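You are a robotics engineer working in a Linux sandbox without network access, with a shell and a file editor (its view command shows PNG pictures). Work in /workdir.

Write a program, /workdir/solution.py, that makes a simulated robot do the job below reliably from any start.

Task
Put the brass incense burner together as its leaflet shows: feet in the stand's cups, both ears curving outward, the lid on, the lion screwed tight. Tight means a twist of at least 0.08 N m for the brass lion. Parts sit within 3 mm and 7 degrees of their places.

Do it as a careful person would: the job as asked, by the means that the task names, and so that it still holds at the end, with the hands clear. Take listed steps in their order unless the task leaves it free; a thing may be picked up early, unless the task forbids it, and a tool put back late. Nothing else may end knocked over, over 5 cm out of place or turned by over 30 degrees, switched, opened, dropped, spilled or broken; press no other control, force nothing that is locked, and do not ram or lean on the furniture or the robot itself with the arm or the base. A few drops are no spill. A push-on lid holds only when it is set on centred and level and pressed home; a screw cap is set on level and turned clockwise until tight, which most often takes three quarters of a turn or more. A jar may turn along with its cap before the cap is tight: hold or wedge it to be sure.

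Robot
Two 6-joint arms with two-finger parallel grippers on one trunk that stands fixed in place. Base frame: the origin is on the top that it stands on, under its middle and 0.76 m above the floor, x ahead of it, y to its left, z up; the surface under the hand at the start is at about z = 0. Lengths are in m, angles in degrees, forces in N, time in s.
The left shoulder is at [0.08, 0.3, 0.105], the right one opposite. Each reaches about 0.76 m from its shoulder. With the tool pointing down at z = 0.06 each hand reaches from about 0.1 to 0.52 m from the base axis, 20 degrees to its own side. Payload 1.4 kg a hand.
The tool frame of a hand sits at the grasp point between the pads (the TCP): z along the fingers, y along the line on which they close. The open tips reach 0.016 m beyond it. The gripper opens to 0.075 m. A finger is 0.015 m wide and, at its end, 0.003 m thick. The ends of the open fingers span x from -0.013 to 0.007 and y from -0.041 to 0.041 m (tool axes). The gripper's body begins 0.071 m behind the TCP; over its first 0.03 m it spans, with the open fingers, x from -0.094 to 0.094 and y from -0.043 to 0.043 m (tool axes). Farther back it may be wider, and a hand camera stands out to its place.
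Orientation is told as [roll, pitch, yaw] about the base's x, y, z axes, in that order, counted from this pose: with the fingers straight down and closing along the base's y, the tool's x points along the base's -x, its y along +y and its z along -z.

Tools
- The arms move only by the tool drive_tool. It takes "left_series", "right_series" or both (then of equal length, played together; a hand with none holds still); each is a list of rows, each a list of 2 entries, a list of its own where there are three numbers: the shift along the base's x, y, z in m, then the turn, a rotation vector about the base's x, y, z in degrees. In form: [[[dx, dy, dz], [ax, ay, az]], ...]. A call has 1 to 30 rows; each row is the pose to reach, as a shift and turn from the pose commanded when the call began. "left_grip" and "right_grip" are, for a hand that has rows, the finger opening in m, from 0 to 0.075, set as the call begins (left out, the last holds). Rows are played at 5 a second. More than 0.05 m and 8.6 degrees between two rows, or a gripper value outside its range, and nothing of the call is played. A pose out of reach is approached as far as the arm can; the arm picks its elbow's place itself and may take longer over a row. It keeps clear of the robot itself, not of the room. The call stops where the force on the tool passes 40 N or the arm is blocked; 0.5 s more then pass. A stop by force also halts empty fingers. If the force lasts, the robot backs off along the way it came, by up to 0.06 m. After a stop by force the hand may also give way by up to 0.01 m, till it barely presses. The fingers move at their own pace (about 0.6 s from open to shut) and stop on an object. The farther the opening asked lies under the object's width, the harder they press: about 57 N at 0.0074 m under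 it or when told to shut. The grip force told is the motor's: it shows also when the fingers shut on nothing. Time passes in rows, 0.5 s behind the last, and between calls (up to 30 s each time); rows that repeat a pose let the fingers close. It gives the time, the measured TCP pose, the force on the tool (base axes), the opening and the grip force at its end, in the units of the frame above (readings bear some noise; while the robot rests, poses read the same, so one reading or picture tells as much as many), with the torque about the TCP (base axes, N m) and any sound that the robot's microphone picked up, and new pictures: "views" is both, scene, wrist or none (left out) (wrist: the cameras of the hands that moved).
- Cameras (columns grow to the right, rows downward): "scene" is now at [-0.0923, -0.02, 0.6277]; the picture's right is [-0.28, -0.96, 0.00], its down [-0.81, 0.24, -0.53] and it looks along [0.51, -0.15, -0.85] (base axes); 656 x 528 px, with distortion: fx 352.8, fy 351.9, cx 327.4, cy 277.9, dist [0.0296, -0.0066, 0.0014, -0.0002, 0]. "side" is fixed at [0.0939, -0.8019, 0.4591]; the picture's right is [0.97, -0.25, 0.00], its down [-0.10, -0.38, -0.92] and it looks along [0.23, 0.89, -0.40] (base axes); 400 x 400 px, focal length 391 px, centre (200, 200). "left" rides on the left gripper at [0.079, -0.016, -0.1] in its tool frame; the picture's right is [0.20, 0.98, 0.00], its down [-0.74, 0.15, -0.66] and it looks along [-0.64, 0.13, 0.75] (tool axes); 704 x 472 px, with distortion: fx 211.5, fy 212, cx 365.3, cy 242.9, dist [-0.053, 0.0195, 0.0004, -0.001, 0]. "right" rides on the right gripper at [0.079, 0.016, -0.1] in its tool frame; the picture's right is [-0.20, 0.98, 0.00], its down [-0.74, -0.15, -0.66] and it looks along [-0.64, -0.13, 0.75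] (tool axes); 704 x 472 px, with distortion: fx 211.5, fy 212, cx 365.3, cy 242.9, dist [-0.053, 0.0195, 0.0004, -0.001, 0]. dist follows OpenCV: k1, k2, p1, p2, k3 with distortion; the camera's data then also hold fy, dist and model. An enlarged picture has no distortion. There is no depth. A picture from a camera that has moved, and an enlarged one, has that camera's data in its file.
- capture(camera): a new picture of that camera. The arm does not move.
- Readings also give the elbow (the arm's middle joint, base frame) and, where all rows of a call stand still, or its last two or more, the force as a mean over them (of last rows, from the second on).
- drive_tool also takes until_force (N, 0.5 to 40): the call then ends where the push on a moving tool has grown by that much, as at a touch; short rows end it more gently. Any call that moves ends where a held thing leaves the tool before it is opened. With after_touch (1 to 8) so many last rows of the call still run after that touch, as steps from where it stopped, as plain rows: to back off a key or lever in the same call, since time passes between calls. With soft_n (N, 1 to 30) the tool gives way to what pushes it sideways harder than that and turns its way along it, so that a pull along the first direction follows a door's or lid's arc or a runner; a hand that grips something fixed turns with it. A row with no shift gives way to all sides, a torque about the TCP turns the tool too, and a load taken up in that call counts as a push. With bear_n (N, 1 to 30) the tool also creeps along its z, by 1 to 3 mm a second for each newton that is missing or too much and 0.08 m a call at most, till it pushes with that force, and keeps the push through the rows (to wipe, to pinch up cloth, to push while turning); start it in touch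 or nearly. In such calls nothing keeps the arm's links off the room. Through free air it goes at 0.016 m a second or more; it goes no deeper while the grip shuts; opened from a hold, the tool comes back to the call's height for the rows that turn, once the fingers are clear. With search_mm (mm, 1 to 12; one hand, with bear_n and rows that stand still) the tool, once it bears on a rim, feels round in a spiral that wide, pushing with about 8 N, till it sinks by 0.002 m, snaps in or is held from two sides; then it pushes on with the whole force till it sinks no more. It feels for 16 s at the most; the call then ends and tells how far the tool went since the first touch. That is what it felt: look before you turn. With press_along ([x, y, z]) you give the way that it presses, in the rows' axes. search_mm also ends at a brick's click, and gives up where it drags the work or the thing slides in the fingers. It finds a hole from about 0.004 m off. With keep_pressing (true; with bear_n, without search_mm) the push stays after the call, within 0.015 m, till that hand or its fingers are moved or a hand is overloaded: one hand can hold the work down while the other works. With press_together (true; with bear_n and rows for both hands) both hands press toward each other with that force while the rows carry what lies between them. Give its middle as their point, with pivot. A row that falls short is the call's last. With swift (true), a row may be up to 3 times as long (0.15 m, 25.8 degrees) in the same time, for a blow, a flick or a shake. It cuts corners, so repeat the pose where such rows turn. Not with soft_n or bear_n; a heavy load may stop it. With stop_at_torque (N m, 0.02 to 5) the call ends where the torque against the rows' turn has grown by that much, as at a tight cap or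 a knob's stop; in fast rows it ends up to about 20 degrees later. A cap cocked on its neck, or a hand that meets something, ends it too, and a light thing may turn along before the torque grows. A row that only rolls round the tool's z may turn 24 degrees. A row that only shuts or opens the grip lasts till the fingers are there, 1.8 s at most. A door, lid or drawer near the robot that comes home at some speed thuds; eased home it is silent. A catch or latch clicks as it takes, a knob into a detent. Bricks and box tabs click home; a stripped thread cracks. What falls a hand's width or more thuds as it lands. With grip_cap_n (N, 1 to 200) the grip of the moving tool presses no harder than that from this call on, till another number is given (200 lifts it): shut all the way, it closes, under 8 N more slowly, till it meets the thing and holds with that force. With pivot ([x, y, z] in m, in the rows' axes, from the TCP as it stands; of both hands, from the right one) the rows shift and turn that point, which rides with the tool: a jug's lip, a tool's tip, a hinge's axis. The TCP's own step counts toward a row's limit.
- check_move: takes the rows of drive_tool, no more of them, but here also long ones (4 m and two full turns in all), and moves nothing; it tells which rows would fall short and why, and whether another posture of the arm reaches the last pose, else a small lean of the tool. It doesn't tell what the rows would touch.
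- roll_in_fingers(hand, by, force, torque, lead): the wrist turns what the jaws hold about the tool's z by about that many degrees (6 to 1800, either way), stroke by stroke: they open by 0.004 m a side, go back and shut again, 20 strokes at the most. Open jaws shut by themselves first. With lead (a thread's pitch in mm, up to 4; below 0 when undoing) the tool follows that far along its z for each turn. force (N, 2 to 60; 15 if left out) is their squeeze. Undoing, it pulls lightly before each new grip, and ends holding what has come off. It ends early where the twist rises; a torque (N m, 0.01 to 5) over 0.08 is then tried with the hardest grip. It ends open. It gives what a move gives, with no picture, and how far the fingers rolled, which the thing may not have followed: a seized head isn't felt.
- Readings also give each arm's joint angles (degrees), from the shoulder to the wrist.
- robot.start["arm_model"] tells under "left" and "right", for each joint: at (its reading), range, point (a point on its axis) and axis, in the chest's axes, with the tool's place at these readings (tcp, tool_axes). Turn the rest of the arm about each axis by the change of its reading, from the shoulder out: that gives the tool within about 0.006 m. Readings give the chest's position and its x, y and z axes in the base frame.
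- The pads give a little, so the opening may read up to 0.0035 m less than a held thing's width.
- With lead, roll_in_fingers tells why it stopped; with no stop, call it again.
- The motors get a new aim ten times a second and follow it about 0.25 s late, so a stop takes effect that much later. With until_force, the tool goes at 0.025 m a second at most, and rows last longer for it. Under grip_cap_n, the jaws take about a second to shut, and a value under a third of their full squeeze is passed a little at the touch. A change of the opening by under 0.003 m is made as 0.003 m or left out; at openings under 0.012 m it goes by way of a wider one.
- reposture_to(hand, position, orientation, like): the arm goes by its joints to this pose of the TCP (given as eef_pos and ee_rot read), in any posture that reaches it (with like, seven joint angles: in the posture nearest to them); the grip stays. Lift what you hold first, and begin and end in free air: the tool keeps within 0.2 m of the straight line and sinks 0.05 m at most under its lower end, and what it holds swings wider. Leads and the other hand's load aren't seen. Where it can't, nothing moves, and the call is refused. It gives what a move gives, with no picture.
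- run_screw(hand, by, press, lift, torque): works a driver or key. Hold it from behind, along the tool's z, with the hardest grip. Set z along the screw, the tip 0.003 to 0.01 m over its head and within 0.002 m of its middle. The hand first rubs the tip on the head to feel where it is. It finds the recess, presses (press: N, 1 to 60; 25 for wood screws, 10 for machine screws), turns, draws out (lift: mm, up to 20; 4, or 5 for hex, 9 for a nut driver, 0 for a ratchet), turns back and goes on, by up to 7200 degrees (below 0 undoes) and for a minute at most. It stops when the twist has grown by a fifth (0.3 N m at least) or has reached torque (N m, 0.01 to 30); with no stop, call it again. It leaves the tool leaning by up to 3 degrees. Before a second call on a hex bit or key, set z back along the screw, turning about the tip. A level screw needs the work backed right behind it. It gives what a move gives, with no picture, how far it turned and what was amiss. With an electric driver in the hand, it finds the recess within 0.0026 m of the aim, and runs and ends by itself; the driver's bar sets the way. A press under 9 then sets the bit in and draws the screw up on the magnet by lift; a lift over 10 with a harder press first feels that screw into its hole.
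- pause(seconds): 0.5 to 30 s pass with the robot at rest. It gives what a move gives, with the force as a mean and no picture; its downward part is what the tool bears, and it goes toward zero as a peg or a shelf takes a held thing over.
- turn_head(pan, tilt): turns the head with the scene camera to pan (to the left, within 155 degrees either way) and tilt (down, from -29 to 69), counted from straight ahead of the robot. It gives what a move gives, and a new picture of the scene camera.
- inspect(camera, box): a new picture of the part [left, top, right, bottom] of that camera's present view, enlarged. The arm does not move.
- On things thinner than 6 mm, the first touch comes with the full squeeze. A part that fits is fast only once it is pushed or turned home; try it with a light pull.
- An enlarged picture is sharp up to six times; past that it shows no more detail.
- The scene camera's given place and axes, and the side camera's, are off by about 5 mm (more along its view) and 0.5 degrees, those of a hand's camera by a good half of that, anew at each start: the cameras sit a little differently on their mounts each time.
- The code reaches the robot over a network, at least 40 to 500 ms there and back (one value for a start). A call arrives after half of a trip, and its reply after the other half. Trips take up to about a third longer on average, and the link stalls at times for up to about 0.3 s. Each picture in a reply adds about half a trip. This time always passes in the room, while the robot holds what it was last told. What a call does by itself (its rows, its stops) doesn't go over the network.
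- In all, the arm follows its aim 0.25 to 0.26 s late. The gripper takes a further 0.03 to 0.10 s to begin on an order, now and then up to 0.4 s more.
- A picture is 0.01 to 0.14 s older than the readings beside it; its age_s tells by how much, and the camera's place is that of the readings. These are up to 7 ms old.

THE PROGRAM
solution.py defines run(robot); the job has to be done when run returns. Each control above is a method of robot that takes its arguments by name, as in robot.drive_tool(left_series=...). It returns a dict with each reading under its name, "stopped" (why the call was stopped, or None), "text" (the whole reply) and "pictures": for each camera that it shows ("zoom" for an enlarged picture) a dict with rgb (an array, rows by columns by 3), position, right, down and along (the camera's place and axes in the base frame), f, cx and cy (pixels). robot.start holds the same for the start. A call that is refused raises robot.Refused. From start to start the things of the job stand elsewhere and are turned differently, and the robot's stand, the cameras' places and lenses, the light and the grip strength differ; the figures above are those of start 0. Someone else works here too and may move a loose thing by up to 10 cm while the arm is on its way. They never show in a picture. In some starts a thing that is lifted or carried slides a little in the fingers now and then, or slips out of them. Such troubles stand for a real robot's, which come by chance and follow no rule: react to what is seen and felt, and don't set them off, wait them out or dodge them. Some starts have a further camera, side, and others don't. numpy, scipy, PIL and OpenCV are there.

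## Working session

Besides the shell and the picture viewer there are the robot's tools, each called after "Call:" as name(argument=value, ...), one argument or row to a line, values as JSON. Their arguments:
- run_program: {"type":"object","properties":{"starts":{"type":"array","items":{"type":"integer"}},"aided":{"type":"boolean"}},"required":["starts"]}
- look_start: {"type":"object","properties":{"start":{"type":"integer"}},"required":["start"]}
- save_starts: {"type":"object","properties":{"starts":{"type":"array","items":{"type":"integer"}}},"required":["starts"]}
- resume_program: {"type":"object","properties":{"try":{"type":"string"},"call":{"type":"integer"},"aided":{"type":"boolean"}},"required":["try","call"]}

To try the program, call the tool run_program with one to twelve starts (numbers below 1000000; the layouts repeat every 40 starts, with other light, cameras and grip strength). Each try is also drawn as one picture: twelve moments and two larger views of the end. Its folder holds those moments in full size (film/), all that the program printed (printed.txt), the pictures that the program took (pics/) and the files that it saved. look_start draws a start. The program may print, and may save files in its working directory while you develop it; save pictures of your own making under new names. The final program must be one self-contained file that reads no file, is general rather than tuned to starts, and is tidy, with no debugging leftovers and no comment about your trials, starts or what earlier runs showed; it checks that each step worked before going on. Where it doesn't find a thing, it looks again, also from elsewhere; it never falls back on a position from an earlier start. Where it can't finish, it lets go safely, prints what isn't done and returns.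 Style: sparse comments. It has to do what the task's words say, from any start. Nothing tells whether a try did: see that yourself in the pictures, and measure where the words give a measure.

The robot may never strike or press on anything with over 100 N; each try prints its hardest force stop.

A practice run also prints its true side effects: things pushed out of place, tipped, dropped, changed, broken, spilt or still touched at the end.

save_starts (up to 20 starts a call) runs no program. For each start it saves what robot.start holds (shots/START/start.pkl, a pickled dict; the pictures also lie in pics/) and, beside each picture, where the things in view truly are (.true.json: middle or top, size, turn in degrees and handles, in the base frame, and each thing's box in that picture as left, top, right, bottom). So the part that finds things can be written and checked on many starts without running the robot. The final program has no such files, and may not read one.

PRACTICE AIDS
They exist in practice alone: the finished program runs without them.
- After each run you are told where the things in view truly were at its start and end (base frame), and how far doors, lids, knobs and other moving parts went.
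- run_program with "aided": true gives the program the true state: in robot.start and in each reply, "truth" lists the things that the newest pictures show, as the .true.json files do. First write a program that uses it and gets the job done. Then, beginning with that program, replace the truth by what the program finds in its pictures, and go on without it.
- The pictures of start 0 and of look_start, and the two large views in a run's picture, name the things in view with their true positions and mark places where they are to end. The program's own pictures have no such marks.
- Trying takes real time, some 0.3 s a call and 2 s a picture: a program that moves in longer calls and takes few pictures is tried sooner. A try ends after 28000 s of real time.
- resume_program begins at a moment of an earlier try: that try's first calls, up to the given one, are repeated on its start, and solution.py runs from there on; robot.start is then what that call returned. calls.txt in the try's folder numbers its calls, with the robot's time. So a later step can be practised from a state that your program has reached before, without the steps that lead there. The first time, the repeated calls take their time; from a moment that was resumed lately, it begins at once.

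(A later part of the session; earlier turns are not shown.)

```bash
cd /workdir/dev && cat src/65_steps.py src/70_handle.py
```

```text
# ---------------------------------------------------------------- planning the assembly

AIR = np.array([pose(place, axes) for place in itertools.product((0.3, 0.21, 0.39), (0, -0.12, 0.12), (0.19, 0.28))
                for axes in Rotation.random(400, int(1000 * sum(place))).as_matrix()])
HANDOVER, SET_DOWN, AWKWARD = 3, 5, 11
# One part's turn: the seats that it may take, where they lie, and the things that are in the way by then.
Step = collections.namedtuple("Step", "part seats goals bodies")


class Planner(Cell):
    """Works out how each part gets to its seat: in one grip, by way of the other hand, or by way of the table."""

    def __init__(self, robot):
        super().__init__(robot)
        self.shunned = {part: np.zeros((2, len(grips_of(part.kind).hand))) for part in self.pieces}

    def on_the_table(self, places):
        """Which places lie well among the things that stand on the table, and so are safe from its edges."""
        things = [apply(body.T, body.shape.hull) for body in self.obstacles(self.leaflet)]
        walls = ConvexHull(np.vstack([*things, apply(self.leaflet.T, [0.21 * EX, -0.21 * EX])])[:, :2]).equations
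        return (places @ walls[:, :2].T + walls[:, 2]).max(1) < -0.03

    def spots(self, part, count=10):
        """Bare places on the table with room round them, well spread."""
        places = self.chart.places[::5, ::5].reshape(-1, 2)
        own = np.linalg.norm(self.chart.places - part.middle[:2], axis=2) < part.shape.radius + 0.01
        bare = cv2.blur((self.chart.bare | own).astype(np.float32), (41, 41))[::5, ::5].ravel() > 0.85
        others = np.vstack([apply(body.T, body.shape.sparse)[:, :2] for body in self.obstacles(part)])
        space = np.minimum(cKDTree(others).query(places)[0] - part.shape.radius,
                           np.linalg.norm(places - self.stand.T[:2, 3], axis=1) - 0.13)
        space[~bare | ~self.on_the_table(places) | (places[:, 0] < 0.13)] = 0
        chosen = []
        while len(chosen) < count and space.max() > 0.015:
            chosen.append((places[space.argmax()], space.max()))
            space[np.linalg.norm(places - chosen[-1][0], axis=1) < 0.06] = 0
        return chosen

    def stage(self, part, poses, bodies, costs=0):
        stage = Stage(self.arms, part, grips_of(part.kind), poses, bodies, costs)
        stage.costs += self.shunned[part][:, None]
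        return stage

    def shun(self, part, move):
        """Makes grips like one that has failed dearer."""
        alike = np.einsum("nij,ij->n", grips_of(part.kind).hand[:, :3, :3], move.grip.hand[:3, :3]) > 2.8
        costs = self.shunned[part][self.arms.index(move.arm)]
        costs[alike] = 2 * costs[alike] + 0.5

    def on_table(self, part, bodies):
        """The stage of being set down on a free spot, or None."""
        rests = RESTS[part.kind][:{"ear": 4, "lion": 3}.get(part.kind, 1 if part.T[2, 2] > 0 else 2)]
        stops = [(resting(part.kind, down, xy, yaw * DEG), SET_DOWN + max(0.05 - space, 0) / 0.02)
                 for xy, space in self.spots(part) for down in rests for yaw in range(0, 360, 24)]
        if stops:
            return self.stage(part, [T for T, _ in stops], bodies, [cost / 2 for _, cost in stops])

    def at_start(self, part, bodies):
        """The stage of being taken up, or of being in a hand already."""
        stage, arm = self.stage(part, [part.T], bodies), self.holder(part)
        if arm:
            stage.checked[0] = True
            stage.costs[:] = np.inf
            stage.costs[self.arms.index(arm), 0, nearest_grip(part.kind, inv(arm.hold))] = 0
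        return stage

    def passing(self):
        """What it costs to pass an ear between the hands, for each grip of the left and each grip of the right."""
        grips, (left, right) = grips_of("ear"), self.arms
        low = apply(grips.hand, PAD[None])[:, 0, 2] < 0.032
        hands = np.stack([backed(grips.hand, way, 0) for way in (0, 0.04)], 1)
        ours, theirs = (arm.gripper(hands, grips.opening[:, None])[:, :, ::2] for arm in self.arms)
        radii = left.balls[::2, 3]
        cramped, reach = np.full((2, len(low), len(low)), np.inf)
        for n in range(len(low)):
            m = np.flatnonzero(grips.width > 0.025 if low[n] else low & (grips.width[n] > 0.025))
            gap = apart(theirs[m], radii, ours[n], np.tile(radii, 2)).min(1)
            cramped[n, m] = np.where(gap > 0.01, np.maximum(0.022 - gap, 0) / 0.006, np.inf)
        for poses in np.split(AIR, 18):
            costs = Stage(self.arms, self.ears[0], grips, poses, [], poses[:, 2, 3], 0).costs
            for n, column in enumerate(costs[0].T):
                k = np.isfinite(column)
                reach[n] = np.minimum(reach[n], (column[k, None] + costs[1, k]).min(0, initial=np.inf))
        return HANDOVER + np.array([reach + cramped, (reach + cramped).T])

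    def at_goal(self, step):
        """The stage of being seated, at once (direct) or, for an ear, after passing from hand to hand."""
        stage = self.stage(step.part, step.goals, step.bodies)
        stage.direct = stage.costs
        if step.part.kind == "ear":
            stage.check(0)
            for _ in range(2):
                stage.passed = self.passing + (stage.costs[::-1] + stage.grips.cost)
                stage.costs = np.minimum(stage.direct, stage.passed.min(2)[:, None])
        return stage

    def meeting(self, part, a, n, m):
        """A pose in the air at which arm a can pass a part from grip n to the other arm's grip m, or None."""
        grips = some(grips_of(part.kind), [m, n] if a else [n, m])
        air = Stage(self.arms, part, grips, AIR, self.obstacles(part), AIR[:, 2, 3], 0)
        for _ in range(150):
            total = air.costs[0, :, 0] + air.costs[1, :, 1]
            k = total.argmin()
            if np.isinf(total[k]):
                break
            if not air.checked[k]:
                air.check(k)
                continue
            postures = [arm.joints_for(AIR[k] @ hand) for arm, hand in zip(self.arms, grips.hand)]
            if all(arm.chain.room(q) > 2 * DEG for arm, q in zip(self.arms, postures)):
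                bulks = [arm.bulk(q, AIR[k] @ hand, OPEN) for arm, q, hand in zip(self.arms, postures, grips.hand)]
                radii, links = self.arms[0].radii, slice(-len(LINK_BALLS), None)
                if min(apart(one[links], radii[links], two, radii) for one, two in (bulks, bulks[::-1])) > 0.02:
                    return AIR[k]
            air.costs[0, k] = np.inf

    def estimate(self, step, detour=np.inf):
        """The cost of a step, given a flat price for going by way of the table."""
        end = self.at_goal(step)
        cost = np.inf if step.part.T is None else cheapest([self.at_start(step.part, step.bodies), end])[0]
        return min(cost, detour + min(end.direct.min(), detour))

    def straight(self, step):
        """The best move toward a part's seat that does not set it down, or None."""
        start, end = self.at_start(step.part, step.bodies), self.at_goal(step)
        for _ in range(20):
            cost, a, n, k = cheapest([start, end])
            move = Move(cost, self.arms[a], some(start.grips, n), step.goals[k], step.seats[k])
            if np.isinf(cost) or end.costs[a, k, n] == end.direct[a, k, n]:
                return move if np.isfinite(cost) else None
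            m = end.passed[a, n].argmin()
            place = self.meeting(step.part, a, n, m)
            if place is not None:
                return move._replace(target=place, seat=None, taken=some(start.grips, m))
            end.passed[a, n, m] = np.inf
            end.costs[a, k, n] = min(end.direct[a, k, n], end.passed[a, n].min())

    def detour(self, step):
        """The best move that sets a part down where it is easier to seat from when its turn comes, or None."""
        start = self.at_start(step.part, self.obstacles(step.part))
        table, end = self.on_table(step.part, [*start.bodies, *step.bodies]), self.at_goal(step)
        for stages in ([start, table, end], [start, table, table, end]) if table else ():
            cost, a, n, k = cheapest(stages)
            if np.isfinite(cost):
                return Move(cost, self.arms[a], some(start.grips, n), table.poses[k])

    def rehearse(self, order):
        """The steps of seating parts in this order, given as pairs of a part and its seats."""
        then, steps = {}, []
        for part, seats in order:
            carrier = then.get(self.carrier_of(part), self.carrier_of(part))
            bodies = [*self.obstacles(part, *then), *then.values()]
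            steps.append(Step(part, seats, [carrier.T @ seat for seat in seats], bodies))
            then[part] = Body(steps[-1].goals[0], part.shape)
        return steps

    def schedule(self):
        """The steps that are left, with the bowl turned and the ears shared out in the easiest way."""
        def urgency(ear):
            return self.loose(ear), ear.T is None

        ears = sorted((ear for ear in self.ears if not ear.home), key=urgency)
        turns = list(itertools.permutations(ears)) if len(set(map(urgency, ears))) == 1 else [ears]
        sockets = [seat for seat in SEATS["ear"] if not any(ear.home and ear.seat is seat for ear in self.ears)]
        bowls = [[]] if self.bowl.home else [[(self.bowl, [seat])] for seat in SEATS["bowl"]]
        options = [bowl + [(ear, [seat]) for ear, seat in zip(turn, seats)]
                   for bowl in bowls for turn in turns for seats in itertools.permutations(sockets)]
        best = min(options, key=lambda order: len(options) > 1 and sum(
            self.estimate(step, 14) for step in self.rehearse(order)))
        return self.rehearse(best + [(part, SEATS[part.kind]) for part in (self.lid, self.lion) if not part.home])

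    def choose(self, steps):
        """The next part to move and how, if there is a way. One that the growing burner would shut in goes first."""
        due, *later = steps
        for step in steps:
            arm = self.holder(step.part)
            if arm and arm.misses > 2:
                return step.part, self.put_away(step.part)
            if arm and step is not due:
                return step.part, self.detour(step) or self.put_away(step.part)
        for step in later if self.loose(due.part) else []:
            part = step.part
            if part.sure and part.detours < 2 and np.linalg.norm(part.middle[:2] - self.stand.T[:2, 3]) < 0.2:
                cost = self.estimate(step)
                move = self.detour(step) if cost > AWKWARD else None
                if move and move.cost < cost:
                    return part, move
        moves = [self.straight(due)]
        if due.part.detours < 6 and (not moves[0] or moves[0].cost > AWKWARD):
            moves.append(self.detour(due))
        if not any(moves):
            return self.make_room(due.part)
        return due.part, min(filter(None, moves), key=first)

    def put_away(self, part):
        """The best move that sets a part down on any free spot, if need be just as it hangs in the hand."""
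        start, arm = self.at_start(part, self.obstacles(part)), self.holder(part)
        table = self.on_table(part, start.bodies)
        cost, a, n, k = cheapest([start, table]) if table else NO_WAY
        if np.isfinite(cost):
            return Move(cost, self.arms[a], some(start.grips, n), table.poses[k])
        for xy, _ in self.spots(part) if arm else []:
            q = arm.eased(heading_pose([*xy, 0.08], arm.bearing(xy), 15 * DEG))
            if not np.isnan(q).any():
                centres, radii = arm.volume([q], OPEN)
                lowest = (centres[0, :, 2] - radii).min()
                return Move(0, arm, arm.grip, shifted(arm.true(q) @ arm.hold, (0.005 - lowest) * EZ))

    def make_room(self, part):
        """For a part that cannot get to its seat: moves a loose neighbour away, or else the part itself."""
        others = [p for p in self.pieces if p is not part and p.sure and self.loose(p) and not p.detours
                  and np.linalg.norm(p.middle - part.middle) < 0.14 and not self.holder(part)]
        for mover in [*sorted(others, key=lambda p: np.linalg.norm(p.middle - part.middle)), part]:
            if move := self.put_away(mover):
                return mover, move
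        return part, None

    def righting(self):
        """A move that takes the toppled bowl by the neck and lifts it till it hangs, or None."""
        bowl = self.bowl
        start = self.at_start(bowl, self.obstacles(bowl))
        start.check(0)
        hands = bowl.T @ start.grips.hand
        slopes = np.abs(hands[:, 2, 1])
        costs = np.where(slopes < 0.55, start.costs[:, 0] + 15 * slopes, np.inf)
        hanging = [*apply(bowl.T, 0.035 * EZ)[:2], apply(bowl.T, bowl.shape.hull)[:, 2].min() + 0.125]
        for a, n in sorted(np.argwhere(np.isfinite(costs)), key=lambda index: costs[tuple(index)]):
            for angle in sorted(range(-48, 49, 12), key=abs):
                T = pivoted(hands[n], angle * DEG)
                T = shifted(T, hanging - apply(T, PAD))
                if T[2, 2] < -0.65 and np.isfinite(self.arms[a].strain(self.arms[a].joints_for(T))):
                    return Move(costs[a, n], self.arms[a], some(start.grips, n), T)

    def shoving(self, part):
        """The best way to push a part toward open table with the shut fingertips: arm, pose of the hand and push."""
        bodies, cloud, options = self.obstacles(part), apply(part.T, part.shape.sparse), []
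        itself, cramped = [Body(part.T, part.shape)], distance(bodies, cloud[None], 0, 0.06)[0]
        for way in (rot(EZ * turn * DEG) @ EX for turn in range(0, 360, 20)):
            space = distance(bodies, cloud + np.multiply.outer([0.015, 0.03, 0.05], way)[:, None], 0, 0.06)
            end = part.middle + 0.05 * way
            if space.min() < min(cramped, 0.004) or not self.on_the_table(end[None, :2])[0]:
                continue
            tip = [*(part.middle + way * (((cloud - part.middle) @ way).min() - 0.012))[:2], 0.008]
            appeal = 100 * space[-1] - 20 * np.linalg.norm(end[:2] - [0.27, np.sign(end[1]) * 0.15])
            for arm in self.arms:
                hands = np.array([heading_pose(tip, arm.bearing(tip) + swing * DEG, tilt * DEG) @ turned(roll)
                                  @ pose(-FINGERTIP) for swing in range(-80, 81, 20) for tilt in range(5, 66, 15)
                                  for roll in (-60, 0, 60)])
                ways = np.stack([backed(hands, APPROACH), backed(hands, 0.025), hands,
                                 shifted(hands, 0.03 * way), shifted(hands, 0.06 * way)], 1)
                strain = arm.strain(arm.chain.ik(ways)).max(1)
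                ways, strain = ways[np.isfinite(strain)], strain[np.isfinite(strain)]
                if len(ways):
                    centres = arm.bulk(arm.chain.ik(ways), ways, 0.002)
                    spare = np.min([distance(bodies, centres, arm.radii, 0.012).min(1),
                                    distance(itself, centres[:, :3], arm.radii, 0.012).min(1),
                                    (centres[..., 2] - arm.radii).min((1, 2)) + 0.004], 0)
                    scores = np.where(spare > 0.003, appeal - strain + 300 * spare, -np.inf)
                    options.append((scores.max(), arm, ways[scores.argmax(), 2], 0.06 * way))
        score, *shove = max(options, key=first, default=[-np.inf])
        if np.isinf(score):
            raise Trouble(f"there is no way to move the {part.kind}")
        return shove


# ---------------------------------------------------------------- taking and setting down

# How deep each part goes into its seat, its weight, the grip on it, and the height of the end that goes in first.
DEPTH = {"bowl": 0.008, "ear": 0.017, "lid": 0.007, "lion": 0.0045}
WEIGHT = {"bowl": 4.0, "ear": 0.7, "lid": 0.8, "lion": 0.7}
SQUEEZE = {"bowl": 40, "ear": 200, "lid": 25, "lion": 25}
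TIP = {"bowl": 0, "ear": -0.017, "lid": 0, "lion": 0}


def rocked(T, angle):
    """Poses that rock a part about its own x and y."""
    turns = np.arange(9) * np.pi / 4 if angle else [0]
    return [T @ pose(axes=rot(angle * np.array([np.sin(t), np.sin(2 * t), 0]))) for t in turns]


class Hands(Planner):
    """Takes parts up, passes them on and sets them down."""

    def beside(self, part):
        """A part, and what is near enough to be measured with it."""
        if part.carrier or part is self.stand:
            return [part, *(p for p in self.burner() if p is not part)]
        in_block = self.loose(part) and self.block.sure and np.linalg.norm(self.block.middle - part.middle) < 0.07
        return [part, self.block] if in_block else [part]

    def approach(self, arm, part, grip, lift=0.5):
        """Brings the open fingers to just short of a grip, by sight."""
        self.travel(arm, arm.joints_for(backed(part.T @ grip.hand, APPROACH, lift)), grip.opening)
        self.look(arm, self.beside(part), [part] if part.carrier else None)
        if self.loose(part):
            self.glance(arm)
        self.slide(arm, backed(part.T @ grip.hand, 0.025, lift))
        self.look(arm, self.beside(part), [part] if part.carrier else None)

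    def grasp(self, arm, part, grip, squeeze=None):
        arm.settle(self.slide(arm, part.T @ grip.hand, 0.004), PAD, 1.2 * MM, 4)
        if np.linalg.norm(apply(arm.true(arm.q), PAD) - apply(part.T @ grip.hand, PAD)) > 6 * MM:
            raise Trouble(f"the fingers do not get to the {part.kind}")
        arm.set_grip(0, grip_cap_n=squeeze or SQUEEZE[part.kind])
        if not -0.005 < arm.gap - grip.width < 0.004:
            raise Trouble(f"the fingers missed the {part.kind}")
        part.unseat()
        part.astray = False
        arm.held, arm.hold, arm.grip = part, inv(grip.hand), grip
        arm.weight, arm.weight_at = WEIGHT[part.kind], apply(arm.hold, part.shape.middle)

    def release(self, arm):
        arm.expect()
        arm.held, arm.weight = None, 0
        arm.play([arm.q + arm.lead(arm.q)] * 2)
        arm.set_grip(arm.opening)
        self.back_off(arm)

    def carry(self, arm, poses):
        """Leads the load through some poses."""
        path = [arm.joints_for(T @ inv(arm.hold)) for T in poses]
        if (arm.chain.room(np.array(path)) < -DEG).any():
            raise Trouble("a pose is out of reach")
        arm.follow(path, learn=False)

    def draw_out(self, arm, ear, in_block):
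        """Works an ear up out of its socket in small steps, and rocks it if the block comes along."""
        upright = pose(ear.T[:3, 3], rot(EZ * yaw_of(ear.T)))
        for rock in (0, 2.5 * DEG, 5 * DEG):
            for height in np.arange(0, 0.022, 0.003):
                tenon = shifted(upright, (height - 0.01) * EZ)
                self.carry(arm, [T @ pose(0.01 * EZ) for T in rocked(tenon, rock)])
            if not in_block:
                return
            with contextlib.suppress(Trouble):
                return self.look(arm, [self.block], grip=doubt(1.5, 1.5, 3, 3))
            self.slide(arm, upright @ inv(arm.hold), 0.003, learn=False)
        self.release(arm)
        raise Trouble("the ear sticks in the block")

    def pick(self, arm, part, grip):
        self.approach(arm, part, grip)
        if part.carrier and part.sit():
            return self.back_off(arm)
        in_block = self.block in self.beside(part)
        self.grasp(arm, part, grip)
        if part.kind == "ear" and part.T[2, 2] > 0.9:
            self.draw_out(arm, part, in_block)
        self.slide(arm, shifted(part.T @ grip.hand, (0.02 if part.T[2, 2] > 0.9 and part.kind == "ear" else HOVER) * EZ),
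                   0.004, learn=False)
        self.look(arm, [], grip=doubt(1.5, 1.5, 3, 3))

    def stand_up(self, arm, grip, hanging):
        """Lifts the toppled bowl in so light a grip that it swings upright."""
        self.approach(arm, self.bowl, grip)
        self.grasp(arm, self.bowl, grip, 12)
        self.slide(arm, hanging, 0.004, learn=False)
        arm.set_grip(0, grip_cap_n=SQUEEZE["bowl"])
        arm.hold = max((pivoted(np.eye(4), angle * DEG) @ arm.hold for angle in range(0, 360, 3)),
                       key=lambda hold: (hanging @ hold)[2, 2])
        arm.weight_at = apply(arm.hold, self.bowl.shape.middle)
        self.look(arm, [], grip=doubt(2, 2, 6, 6))

    def shove(self, part, arm, hand, push):
        grip = Grip(inv(part.T) @ hand, 0, 0.002, 0)
        self.approach(arm, part, grip)
        start = shifted(hand, (part.T @ grip.hand - hand)[:3, 3] * [1, 1, 0])
        arm.settle(self.slide(arm, start, 0.004), FINGERTIP, 1.5 * MM, 3)
        self.slide(arm, shifted(start, push), 0.004, learn=False)
        part.T, part.sure, part.astray, part.last_place = None, False, True, part.middle + push
        self.back_off(arm)

    def hand_over(self, giver, place, grip):
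        part, taker = giver.held, self.other(giver)
        self.travel(giver, giver.joints_for(place @ inv(giver.hold)))
        self.look(giver, [])
        self.approach(taker, part, grip, 0)
        self.grasp(taker, part, grip)
        self.release(giver)
        self.park(giver)
        self.look(taker, [], grip=doubt(1.5, 1.5, 3, 3))

    def put_down(self, arm, place):
        part = arm.held
        self.travel(arm, arm.joints_for(shifted(place, HOVER * EZ) @ inv(arm.hold)))
        for height in (0.012, 0.004):
            if arm.misses < 3:
                self.look(arm, [])
            self.slide(arm, shifted(place, height * EZ) @ inv(arm.hold), 0.004)
        self.slide(arm, shifted(place, -0.003 * EZ) @ inv(arm.hold), 0.002, learn=False)
        self.release(arm)
        part.T, part.sure = place, False
        part.detours += 1

    def watch(self, arm, carrier):
        """Measures the load against its carrier."""
        self.look(arm, self.beside(carrier), [arm.held, carrier])

    def sunk(self, arm):
        """Tells whether an arm's load has gone down into a seat."""
        miss = self.nearest_seat(arm.held, arm.true(arm.q) @ arm.hold)[1]
        return np.hypot(*miss[:2]) < 3 * MM and abs(miss[2]) < 2.2 * MM and np.linalg.norm(miss[3:5]) < 8 * DEG

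    def align(self, arm, carrier, seat, height):
        """Holds the load this high over its seat, by sight."""
        part, tip = arm.held, TIP[arm.held.kind] * EZ
        for _ in range(5):
            self.watch(arm, carrier)
            goal = shifted(carrier.T @ seat, height * EZ)
            miss, turn = apply(goal, tip) - apply(part.T, tip), np.linalg.norm(offset(goal, part.T)[3:])
            if np.hypot(*miss[:2]) < 0.8 * MM and abs(miss[2]) < 2 * MM and turn < 1.5 * DEG or self.sunk(arm):
                return
            if np.linalg.norm(miss) > 3 * MM:
                self.slide(arm, goal @ inv(arm.hold))
            arm.settle(arm.joints_for(goal @ inv(arm.hold)), apply(arm.hold, tip), 0.6 * MM, 4)

    def lower(self, arm, carrier, seat):
        """Lowers the load into its seat, and rocks it where it sticks on the way. Tells whether it went in."""
        part, depth, goal, left = arm.held, DEPTH[arm.held.kind], carrier.T @ seat, np.inf
        for height in (*np.arange(depth, 0, -0.004), 0, -0.002, -0.004):
            path = self.line(arm, shifted(goal, height * EZ) @ inv(arm.hold), 0.002)
            before, left = left, offset(arm.true(arm.q) @ arm.hold, goal)[2]
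            lag = 6 * MM if left < depth + 2.5 * MM else 12 * MM
            if not path or left > max(depth - 2 * MM, height + lag, before - 1.5 * MM):
                break
            arm.follow(path, learn=False)
        for rock in (2 * DEG, 4 * DEG, 0):
            self.watch(arm, carrier)
            left = offset(part.T, carrier.T @ seat)[2]
            if left < 1.5 * MM or part is not self.lion and left > depth - 2.5 * MM or not rock:
                return left < 1.5 * MM
            self.carry(arm, rocked(shifted(carrier.T @ seat, -0.004 * EZ), rock))

    def seat(self, arm, seat):
        part, carrier = arm.held, self.carrier_of(arm.held)
        self.travel(arm, arm.joints_for(shifted(carrier.T @ seat, HOVER * EZ) @ inv(arm.hold)))
        for _ in range(5):
            self.align(arm, carrier, seat, DEPTH[part.kind] + 0.005)
            if self.lower(arm, carrier, seat):
                break
        else:
            raise Trouble(f"the {part.kind} does not go into its place")
        part.carrier, part.seat = carrier, seat
        self.release(arm)
        self.look(arm, self.beside(part), [part, carrier])
        if not part.sit():
            raise Trouble(f"the {part.kind} did not stay in its place")
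```

```bash
cd /workdir/dev && cat t61.py ck.py; ls ../runs/042_start58; grep -n "checkpoint\|TROUBLE\|plan\|look" ../runs/042_start58/log.txt | cut -c1-200 | head -60
```

```text
from ck import *
c=ck('039_start47','06',Job); arm=c.arms[1]
steps=c.schedule(); part,move=c.choose(steps)
print(part.kind,move.cost)
arm.q=np.radians([52.7,3.1,115.1,60.2,92.4,16.8]); arm.gap=0.022
arm.held,arm.hold,arm.grip=part,inv(move.grip.hand),move.grip; arm.expect()
bodies=c.obstacles()
goal=arm.joints_for(shifted(c.lid.T@move.seat,HOVER*EZ)@inv(arm.hold)); print('goal',goal/DEG)
print('ends',c.clearance(arm,[arm.q,goal],0.022,bodies)/MM)
qs=np.radians([37.9,10.6,123.3,84.4,69.7,3.5])
path=[arm.q]+between(arm.q,qs,8)
print('real',c.clearance(arm,path,0.022,bodies)/MM)
for q in path[::2]:
    print((arm.chain.skeleton(q)/MM).ravel())
    C,R=arm.volume([q],0.022)
    for b in (c.bowl,*c.ears,c.lid):
        d=np.array([distance([b],C[0][k][None,None],R[k],0.1)[0] for k in range(len(R))]); k=d.argmin(); print('   ',b.kind,k,len(R),'%.0f'%(d[k]/MM),C[0][k]/MM,R[k]/MM)
arm.follow=lambda path,**k: (print(np.array(path)[::3]/DEG),print(c.clearance(arm,path,0.022,bodies)/MM))
try: c.travel(arm,goal)
except Exception as e: print(e)
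from lib import *
import os
os.chdir('/tmp')
for f in sorted(glob.glob('/workdir/dev/src/[4-8]*.py'))+['/workdir/dev/exp/dbg.py']: exec(compile(open(f).read(),f,'exec'))
def log(*a): print(*a)
class Dummy: Refused=Exception; start=None
def ck(run,tag,C=None): return restore(C or Hands,Dummy(),glob.glob(f'/workdir/runs/{run}*/ck_{tag}.pkl')[0])
L001.jpg
L002.jpg
L003.jpg
L004.jpg
L005.jpg
L006.jpg
L007.jpg
L008.jpg
L009.jpg
L010.jpg
L011.jpg
L012.jpg
L013.jpg
L014.jpg
L015.jpg
L016.jpg
L017.jpg
L018.jpg
L019.jpg
L020.jpg
calls.txt
ck_01.pkl
ck_02.pkl
ck_03.pkl
ck_04.pkl
film
film.png
joints.pkl
log.txt
pics
printed.txt
solution.py
11:  26  look 1 l ok x1 stand:0.76/0.77 bowl:0.69/0.70 lid:0.83/0.81 hand [-1.5  2.1 -1.7  0.9 -1.1 -0.8] subj [-0.1  0.  -0.2 -0. ] 0.9s
14:  30  look 2 l ok x1 stand:0.76/0.77 bowl:0.65/0.70 lid:0.84/0.80 hand [ 1.1  0.6 -0.3 -0.2 -0.1 -0.5] subj [ 0. -0. -0. -0.] 0.9s
19:  42  look 3 r ok x1 stand:0.73/0.78 bowl:0.69/-1.00 lid:0.68/0.81 hand [ -1.4 -11.8  -9.8  -3.3   5.1  -4. ] subj [-0.1 -0.   0.1  0. ] 0.6s
22:  46  look 4 r ok x1 stand:0.75/0.78 bowl:0.62/0.69 lid:0.71/0.82 hand [ 2.2  8.1  2.5  0.7 -0.3  0.1] subj [-0. -0.  0.  0.] 0.6s
23:  52 checkpoint 01 call 25
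27:  80  look 5 r ok x1 bowl:0.68/0.70 hand [ 2.5  0.9  2.   0.4 -0.1 -0.1] subj [-0.1  0.2  0.1  0.1] 0.1s
33:  84  look 6 r ok x1 bowl:0.63/0.64 hand [0.3 0.9 0.2 0.1 0.1 0.1] subj [-0.  -0.1 -0.  -0. ] 0.1s
38:  96  look 7 r ok x1 bowl:0.59/0.61 hand [-1.   0.9 -1.   0.2  0.4  0.1] subj [-5.1  0.4 32.   0.4] hold [-0.5  0.2 -0.2 -0.3 -0.   0. ] 0.1s
46: 108  look 8 r ok x1 stand:0.65/0.76 bowl:0.59/0.60 hand [-2.4 -0.3  0.3 -0.4  0.6  0. ] subj [-0.1  0.2  0.2 -0.1] hold [-0.2  0.2 -0.  -0.1 -0.2  0.1] 0.2s
49: 117  look 9 r ok x1 stand:0.65/0.75 bowl:0.57/0.61 hand [-1.1  1.1 -0.4 -0.1  0.2  0.3] subj [0.  0.  0.  0.1] hold [-0.2  0.1  0.  -0.1 -0.1 -0. ] 0.2s
52: 125  look 10 r ok x1 stand:0.66/0.75 bowl:0.58/0.62 hand [-0.1  0.1 -0.5 -0.1 -0.  -0. ] subj [-0.1 -0.   0.1  0. ] hold [ 0.   0.1  0.1 -0.1 -0.   0.1] 0.2s
56: 135  look 11 r ok x1 stand:0.64/0.73 bowl:0.58/0.58 hand [ 0.3 -0.5  0.  -0.1 -0.  -0.1] subj [ 0.1  0.  -0.1 -0. ] hold [ 0.1 -0.  -0.2 -0.   0.  -0.1] 0.3s
60: 142  look 12 r ok x1 bowl:0.68/0.61 stand:0.58/0.75 hand [-0.8  0.1  0.5  0.1  0.1  0. ] subj [ 0.  -0.1 -0.3  0.1] 0.2s
67: 152 checkpoint 02 call 77
74: 166  look 13 l ok x1 ear:0.85/0.82 hand [-0.4  0.5 -0.1  0.1 -0.1 -0.3] subj [ 0.1 -0.  -0.1 -0.1] 0.2s
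80: 170  look 14 l ok x1 ear:0.86/0.82 hand [ 0.7  0.7 -0.2  0.1 -0.   0.1] subj [-0.   0.1 -0.  -0.1] 0.1s
85: 178  look 15 l ok x1 ear:0.74/0.78 hand [-0.2  0.2 -0.   0.1 -0.  -0. ] subj [-0.9  1.3 35.5  0.2] hold [ 0.6  0.1 -0.1 -0.1  0.1 -0.2] 0.2s
90: 190  look 16 l ok x1 ear:0.69/0.79 hand [ 0.7 -1.2  1.4  0.3 -0.3 -0.2] subj [125.8 -25.6 224.3  64. ] hold [ 0.   0.   0.  -0.1 -0.   0.1] 0.1s
91: 190 TROUBLE no clear way for the arm @ travel<g<approach<hand_over<g
99: 211 checkpoint 03 call 106
105: 219  look 17 l ok x1 ear:0.71/0.81 hand [0.7 0.1 0.3 0.2 0.1 0.1] subj [ 132.2 -230.7  130.8   35.8] hold [-0.  -0.  -0.   0.1 -0.   0.1] 0.1s
106: 219 TROUBLE no clear way for the arm @ travel<g<approach<hand_over<g
114: 240 checkpoint 04 call 118
120: 248  look 18 l ok x1 ear:0.71/0.81 hand [0.9 1.  0.3 0.1 0.1 0.2] subj [ 135.5 -228.6  128.8   35.9] hold [-0.  -0.  -0.   0.1 -0.   0. ] 0.1s
123: 269  look 19 r ok x1 ear:0.57/0.79 hand [ 1.2  3.3 -4.  -1.4 -0.1  0.6] subj [-1.6 -0.8  1.1 -0.3] 0.1s
126: 272 TROUBLE the ear is not where it was expected @ look<look<approach<hand_over<g
127: 272  look 20 r FAIL x2 ear:0.05/0.81 hand [0. 0. 0. 0. 0. 0.] subj [ 1.5  0.7 -1.1  0.3] 0.2s
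129: 279 TROUBLE no clear way for the arm @ travel<g<park<withdraw<g
131: 290 TROUBLE no clear way for the arm @ travel<g<park<withdraw<g
133: 301 TROUBLE no clear way for the arm @ travel<g<park<withdraw<g
135: 308 TROUBLE no clear way for the arm @ travel<g<park<withdraw<g
137: 316 TROUBLE no clear way for the arm @ travel<g<park<withdraw<g
139: 323 TROUBLE no clear way for the arm @ travel<g<park<withdraw<g
141: 330 TROUBLE no clear way for the arm @ travel<g<park<withdraw<g
143: 337 TROUBLE no clear way for the arm @ travel<g<park<withdraw<g
145: 344 TROUBLE no clear way for the arm @ travel<g<park<withdraw<g
148: 352 TROUBLE no clear way for the arm @ travel<g<park<withdraw<g
151: 359 TROUBLE no clear way for the arm @ travel<g<park<withdraw<g
154: 368 TROUBLE no clear way for the arm @ travel<g<park<withdraw<g
```

```bash
cd /workdir/dev && sed -n 66,135p ../runs/042_start58/log.txt | cut -c1-220; cat src/60_plan.py
```

```text
 152 overview 0.5s stand [331.  -31.6  17.2] d[ -0.  -0. -10.] bowl [331.7 -31.9  78.8] d[  0.  -0. -10.] lid [295.7 121.1  25. ] d[  0.   0. -10.] block [ 486.5 -117.7   13.9] d[  0.   0. -10.] ear [ 521.5 -137.1   52. 
 152 checkpoint 02 call 77
 152 MOVE ear 7.3 l w18 z9 t36>73 PASS@[39  0 28] 2s
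 162    NOTE inspect 1.60 times; it has an f, cx and cy of its own
 162    NOTE inspect 3.08 times; it has an f, cx and cy of its own
 162   glance l staW0.72 staS0.65 lidW0.81 lidS0.81 bloS0.84 earS0.85 earW0.84 earS0.85 lioW0.65 lioS0.71 0.6s
 166    NOTE inspect 4.23 times; it has an f, cx and cy of its own
 166    NOTE inspect 6.02 times; it has an f, cx and cy of its own
 166  look 13 l ok x1 ear:0.85/0.82 hand [-0.4  0.5 -0.1  0.1 -0.1 -0.3] subj [ 0.1 -0.  -0.1 -0.1] 0.2s
 166    NOTE inspect 1.41 times; it has an f, cx and cy of its own
 166    NOTE inspect 3.08 times; it has an f, cx and cy of its own
 166   glance l staW0.74 staS0.63 lidW0.77 bloS0.84 earS0.85 earW0.88 earS0.77 lioW0.73 lioS0.70 0.4s
 170    NOTE inspect 4.09 times; it has an f, cx and cy of its own
 170    NOTE inspect 6.02 times; it has an f, cx and cy of its own
 170  look 14 l ok x1 ear:0.86/0.82 hand [ 0.7  0.7 -0.2  0.1 -0.   0.1] subj [-0.   0.1 -0.  -0.1] 0.1s
 175    shut left 17.1 51.6
 175   grasp ear gap 17.1 of 18.0
 178    NOTE inspect 4.13 times; it has an f, cx and cy of its own
 178    NOTE inspect 6.02 times; it has an f, cx and cy of its own
 178  look 15 l ok x1 ear:0.74/0.78 hand [-0.2  0.2 -0.   0.1 -0.  -0. ] subj [-0.9  1.3 35.5  0.2] hold [ 0.6  0.1 -0.1 -0.1  0.1 -0.2] 0.2s
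 178 hand_over left
 190    carried gap 17.1
 190    NOTE inspect 4.02 times; it has an f, cx and cy of its own
 190    NOTE inspect 5.98 times; it has an f, cx and cy of its own
 190  look 16 l ok x1 ear:0.69/0.79 hand [ 0.7 -1.2  1.4  0.3 -0.3 -0.2] subj [125.8 -25.6 224.3  64. ] hold [ 0.   0.   0.  -0.1 -0.   0.1] 0.1s
 190 TROUBLE no clear way for the arm @ travel<g<approach<hand_over<g
 190 withdraw
 211    carried gap 17.1
 211    NOTE inspect 3.13 times; it has an f, cx and cy of its own
 211    NOTE inspect 3.12 times; it has an f, cx and cy of its own
 211    NOTE inspect 3.07 times; it has an f, cx and cy of its own
 211    NOTE inspect 3.08 times; it has an f, cx and cy of its own
 211 overview 0.4s stand [331.  -31.6  17.2] d[ -0.  -0. -10.] bowl [331.7 -31.9  78.9] d[  0.  -0. -10.] lid [295.7 121.1  25. ] d[  0.   0. -10.] block [ 486.5 -117.7   13.9] d[  0.   0. -10.] ear [ 521.4 -137.1   52.1
 211 checkpoint 03 call 106
 211 MOVE ear 7.3 l w18 z9 t20>73 PASS@[39  0 28] 0s
 211 hand_over left
 219    carried gap 17.1
 219    NOTE inspect 4.02 times; it has an f, cx and cy of its own
 219    NOTE inspect 5.99 times; it has an f, cx and cy of its own
 219  look 17 l ok x1 ear:0.71/0.81 hand [0.7 0.1 0.3 0.2 0.1 0.1] subj [ 132.2 -230.7  130.8   35.8] hold [-0.  -0.  -0.   0.1 -0.   0.1] 0.1s
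 219 TROUBLE no clear way for the arm @ travel<g<approach<hand_over<g
 219 withdraw
 240    carried gap 17.1
 240    NOTE inspect 3.13 times; it has an f, cx and cy of its own
 240    NOTE inspect 3.12 times; it has an f, cx and cy of its own
 240    NOTE inspect 3.07 times; it has an f, cx and cy of its own
 240    NOTE inspect 3.08 times; it has an f, cx and cy of its own
 240 overview 0.4s stand [330.9 -31.6  17.2] d[ -0.  -0. -10.] bowl [331.6 -31.9  78.8] d[  0.  -0. -10.] lid [295.7 121.1  25. ] d[  0.   0. -10.] block [ 486.5 -117.7   13.9] d[  0.   0. -10.] ear [ 521.3 -137.1   52.2
 240 checkpoint 04 call 118
 240 MOVE ear 7.3 l w18 z9 t20>73 PASS@[39  0 28] 0s
 240 hand_over left
 248    carried gap 17.1
 248    NOTE inspect 4.02 times; it has an f, cx and cy of its own
 248    NOTE inspect 5.99 times; it has an f, cx and cy of its own
 248  look 18 l ok x1 ear:0.71/0.81 hand [0.9 1.  0.3 0.1 0.1 0.2] subj [ 135.5 -228.6  128.8   35.9] hold [-0.  -0.  -0.   0.1 -0.   0. ] 0.1s
 269    NOTE inspect 5.83 times; it has an f, cx and cy of its own
 269    NOTE inspect 5.99 times; it has an f, cx and cy of its own
 269  look 19 r ok x1 ear:0.57/0.79 hand [ 1.2  3.3 -4.  -1.4 -0.1  0.6] subj [-1.6 -0.8  1.1 -0.3] 0.1s
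 272    NOTE inspect 5.93 times; it has an f, cx and cy of its own
 272    NOTE inspect 5.99 times; it has an f, cx and cy of its own
 272 TROUBLE the ear is not where it was expected @ look<look<approach<hand_over<g
 272  look 20 r FAIL x2 ear:0.05/0.81 hand [0. 0. 0. 0. 0. 0.] subj [ 1.5  0.7 -1.1  0.3] 0.2s
 272 withdraw
 279 TROUBLE no clear way for the arm @ travel<g<park<withdraw<g
 279 withdraw
 290 TROUBLE no clear way for the arm @ travel<g<park<withdraw<g
 290 withdraw
 301 TROUBLE no clear way for the arm @ travel<g<park<withdraw<g
 301 withdraw
 308 TROUBLE no clear way for the arm @ travel<g<park<withdraw<g


# ---------------------------------------------------------------- choosing grips

# A grip's fields hold one grip or a whole stack of them.
Grip = collections.namedtuple("Grip", "hand width opening cost")
# A move ends on a seat, or in the other hand with the grip taken, or else on the table.
Move = collections.namedtuple("Move", "cost arm grip target seat taken", defaults=(None, None))
NO_WAY = np.inf, 0, 0, 0
# How far the fingers may point up a part's own axis: as a rule, and at the most.
STEEPNESS = {"bowl": (-0.6, 0.45), "lid": (-0.4, 0.8), "lion": (0.2, 0.6), "ear": (0.8, 0.8)}


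def pinches(kind):
    """Where a part can be pinched: spot, closing axis, width, opening, how far up the pads it goes, cost."""
    if kind == "ear":
        flats = ((0, 9, 0), (1.1, 25, 7.4), (5.1, 40, 23.5), (13.2, 52.5, 42))
        return ([((18, 0, 58), EY, 30, 50, 7, 0), ((20.5, 0, 56.8), EY, 30, 50, 10.5, 0.6), ((0, 0, 9), EY, 18, 40, 9, 1)]
                + [((x, 0, z), rot(EY * lean * DEG) @ EX, 11, 36, 10, 1) for x, z, lean in flats])
    rings = {"bowl": [(98.5, 58, 75, 7, 0)], "lid": [(38, 21.6, 44, 8.5, 0), (7.5, 68, 75, 10, 4)],
             "lion": [(9.5, 23, 56, 10, 0.8), (4, 23, 56, 7.5, 0), (4, 23, 36, 10, 1.5)]}
    found = [((0, 0, height), rot(EZ * turn * DEG) @ EX, *rest)
             for height, *rest in rings[kind] for turn in range(0, 180, 12)]
    if kind == "lion":
        found += [((0, -5, 23.5), (0, -0.02, 1), 47, 64, 9, 2), ((0, 0, 31), EY, 41, 58, 9, 7), ((0, -6, 35.5), EX, 24, 40, 8, 3)]
    return found


@functools.cache
def grips_of(kind):
    """The poses, in a part's frame, at which the fingers shut on it at a pinch and nowhere else."""
    cloud, found = thinned(SHAPES[kind].cloud, SHAPES[kind].radius / 18), []
    for spot, axis, width, opening, depth, cost in pinches(kind):
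        for y, tilt in itertools.product((unit(axis), -unit(axis)), range(-180, 180, 8)):
            z = rot(y * tilt * DEG) @ unit(y * y[2] - EZ)
            usual, steepest = STEEPNESS[kind]
            if z[2] > steepest:
                continue
            axes = np.c_[np.cross(y, z), y, z]
            hand = pose((spot - axes @ [1, 0, depth]) * MM, axes)
            x, side, deep = apply(inv(hand), cloud).T / MM
            far, inner, _ = finger_section(deep)
            jut = np.where((deep < 16) & (x < 6.3) & (x > far), np.abs(side) - inner - width / 2, 0).max()
            if jut < {"ear": 3 if width == 11 else 1.3, "lion": 1.9}.get(kind, 1.3) and deep.min() > -50:
                odd = 5 * (z[2] > usual) + 3 * (kind == "bowl" and axes[2, 0] > 0.25)
                found.append((hand, width * MM, opening * MM, cost + odd + max(jut - 1.3, 0)))
    return Grip(*map(np.array, zip(*found)))


def some(grips, index):
    return Grip(*(field[index] for field in grips))


def nearest_grip(kind, hand):
    hands = grips_of(kind).hand
    return int(np.argmin(np.linalg.norm(apply(hands, PAD + 0.02 * np.eye(3)) - apply(hand, PAD + 0.02 * np.eye(3)),
                                        axis=2).sum(1)))


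def crowding(spare):
    return (np.maximum(0.012 - spare, 0) / 0.005) ** 2


class Stage:
    """Poses of a part, and what it costs each arm to take it up or set it down there with each grip."""

    def __init__(self, arms, part, grips, poses, bodies, costs=0, lift=0.5):
        self.arms, self.part, self.grips, self.bodies, self.lift = arms, part, grips, bodies, lift
        self.poses, self.checked = np.array(poses), np.zeros(len(poses), bool)
        self.costs = np.full((len(arms), len(poses), len(grips.hand)), np.inf)
        self.spare = np.full(self.costs.shape, 0.015)
        k, n = np.nonzero(self.poses[:, 2, :3] @ grips.hand[:, :3, 2].T < 0.2)
        hands = self.poses[k] @ grips.hand[n]
        ways = [hands, backed(hands, APPROACH, lift), shifted(hands, HOVER * EZ)][:3 if lift else 2]
        for a, arm in enumerate(arms):
            self.costs[a, k, n] = np.max([arm.strain(arm.rough_joints(T)) for T in ways], 0)
        self.costs += np.reshape(costs, (-1, 1))

    def narrow(self, index, spare):
        spare = np.minimum(self.spare[index], spare)
        self.costs[index] += np.where(spare > 0.002, crowding(spare) - crowding(self.spare[index]), np.inf)
        self.spare[index] = spare

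    def check(self, k):
        """Adds the cost of coming near things at one pose; that of the table and the part holds for all like it."""
        self.checked[k] = True
        itself = [Body(self.poses[k], self.part.shape)]
        alike = np.flatnonzero(np.abs(self.poses[:, 2] - self.poses[k, 2]).max(1) < 1e-4)
        for a, arm in enumerate(self.arms):
            n = np.flatnonzero(np.isfinite(self.costs[a, k]))
            hands, openings = self.poses[k] @ self.grips.hand[n], self.grips.opening[n]
            here, anywhere = np.full((2, len(n)), 0.015)
            for back, up in ((0, 0), (0.015, 0), (0.035, 0), (APPROACH, 0), (0, HOVER if self.lift else 0)):
                live = np.minimum(here, anywhere) > 0.002
                T = shifted(backed(hands[live], back, self.lift), up * EZ)
                centres = arm.bulk(np.nan_to_num(arm.chain.ik(T)), T, openings[live])
                here[live] = np.minimum(here[live], distance(self.bodies, centres, arm.radii, 0.02) - 0.1 * (back + up))
                if not up:
                    heights = centres[..., 2] - arm.radii + 0.01 * (arm.radii < 0.003) * (centres[..., 2] > 0.003)
                    anywhere[live] = np.min([anywhere[live], heights.min(1),
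                                             4 * distance(itself, centres, arm.radii, 0.004)], 0)
            self.narrow((a, k, n), here)
            self.narrow((a, alike[:, None], n), anywhere)


def cheapest(stages):
    """The cheapest way through these stages: its cost, and its first leg's arm, grip and end pose by number."""
    grips = stages[0].grips
    for checks_left in range(100, -1, -1):
        costs = [np.where(stage.checked[:, None] | (checks_left > 0), stage.costs, np.inf) for stage in stages]
        ahead, choices = np.zeros(len(stages[-1].poses)), []
        for here, there in reversed(list(zip(costs, costs[1:]))):
            arrive = there + ahead[:, None]
            total = np.hstack(here + arrive.min(1)[:, None] + grips.cost)
            ahead = total.min(1)
            choices.insert(0, (total.argmin(1), arrive.argmin(1)))
        visits, holds = [int(ahead.argmin())], []
        if np.isinf(ahead[visits[0]]):
            break
        for hold, onward in choices:
            holds.append(divmod(hold[visits[-1]], len(grips.hand)))
            visits.append(int(onward[holds[-1]]))
        unchecked = [(stage, k) for stage, k in zip(stages, visits) if not stage.checked[k]]
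        if not unchecked:
            return ahead[visits[0]], *holds[0], visits[1]
        Stage.check(*min(unchecked, key=lambda visit: len(visit[0].poses)))
    return NO_WAY
```

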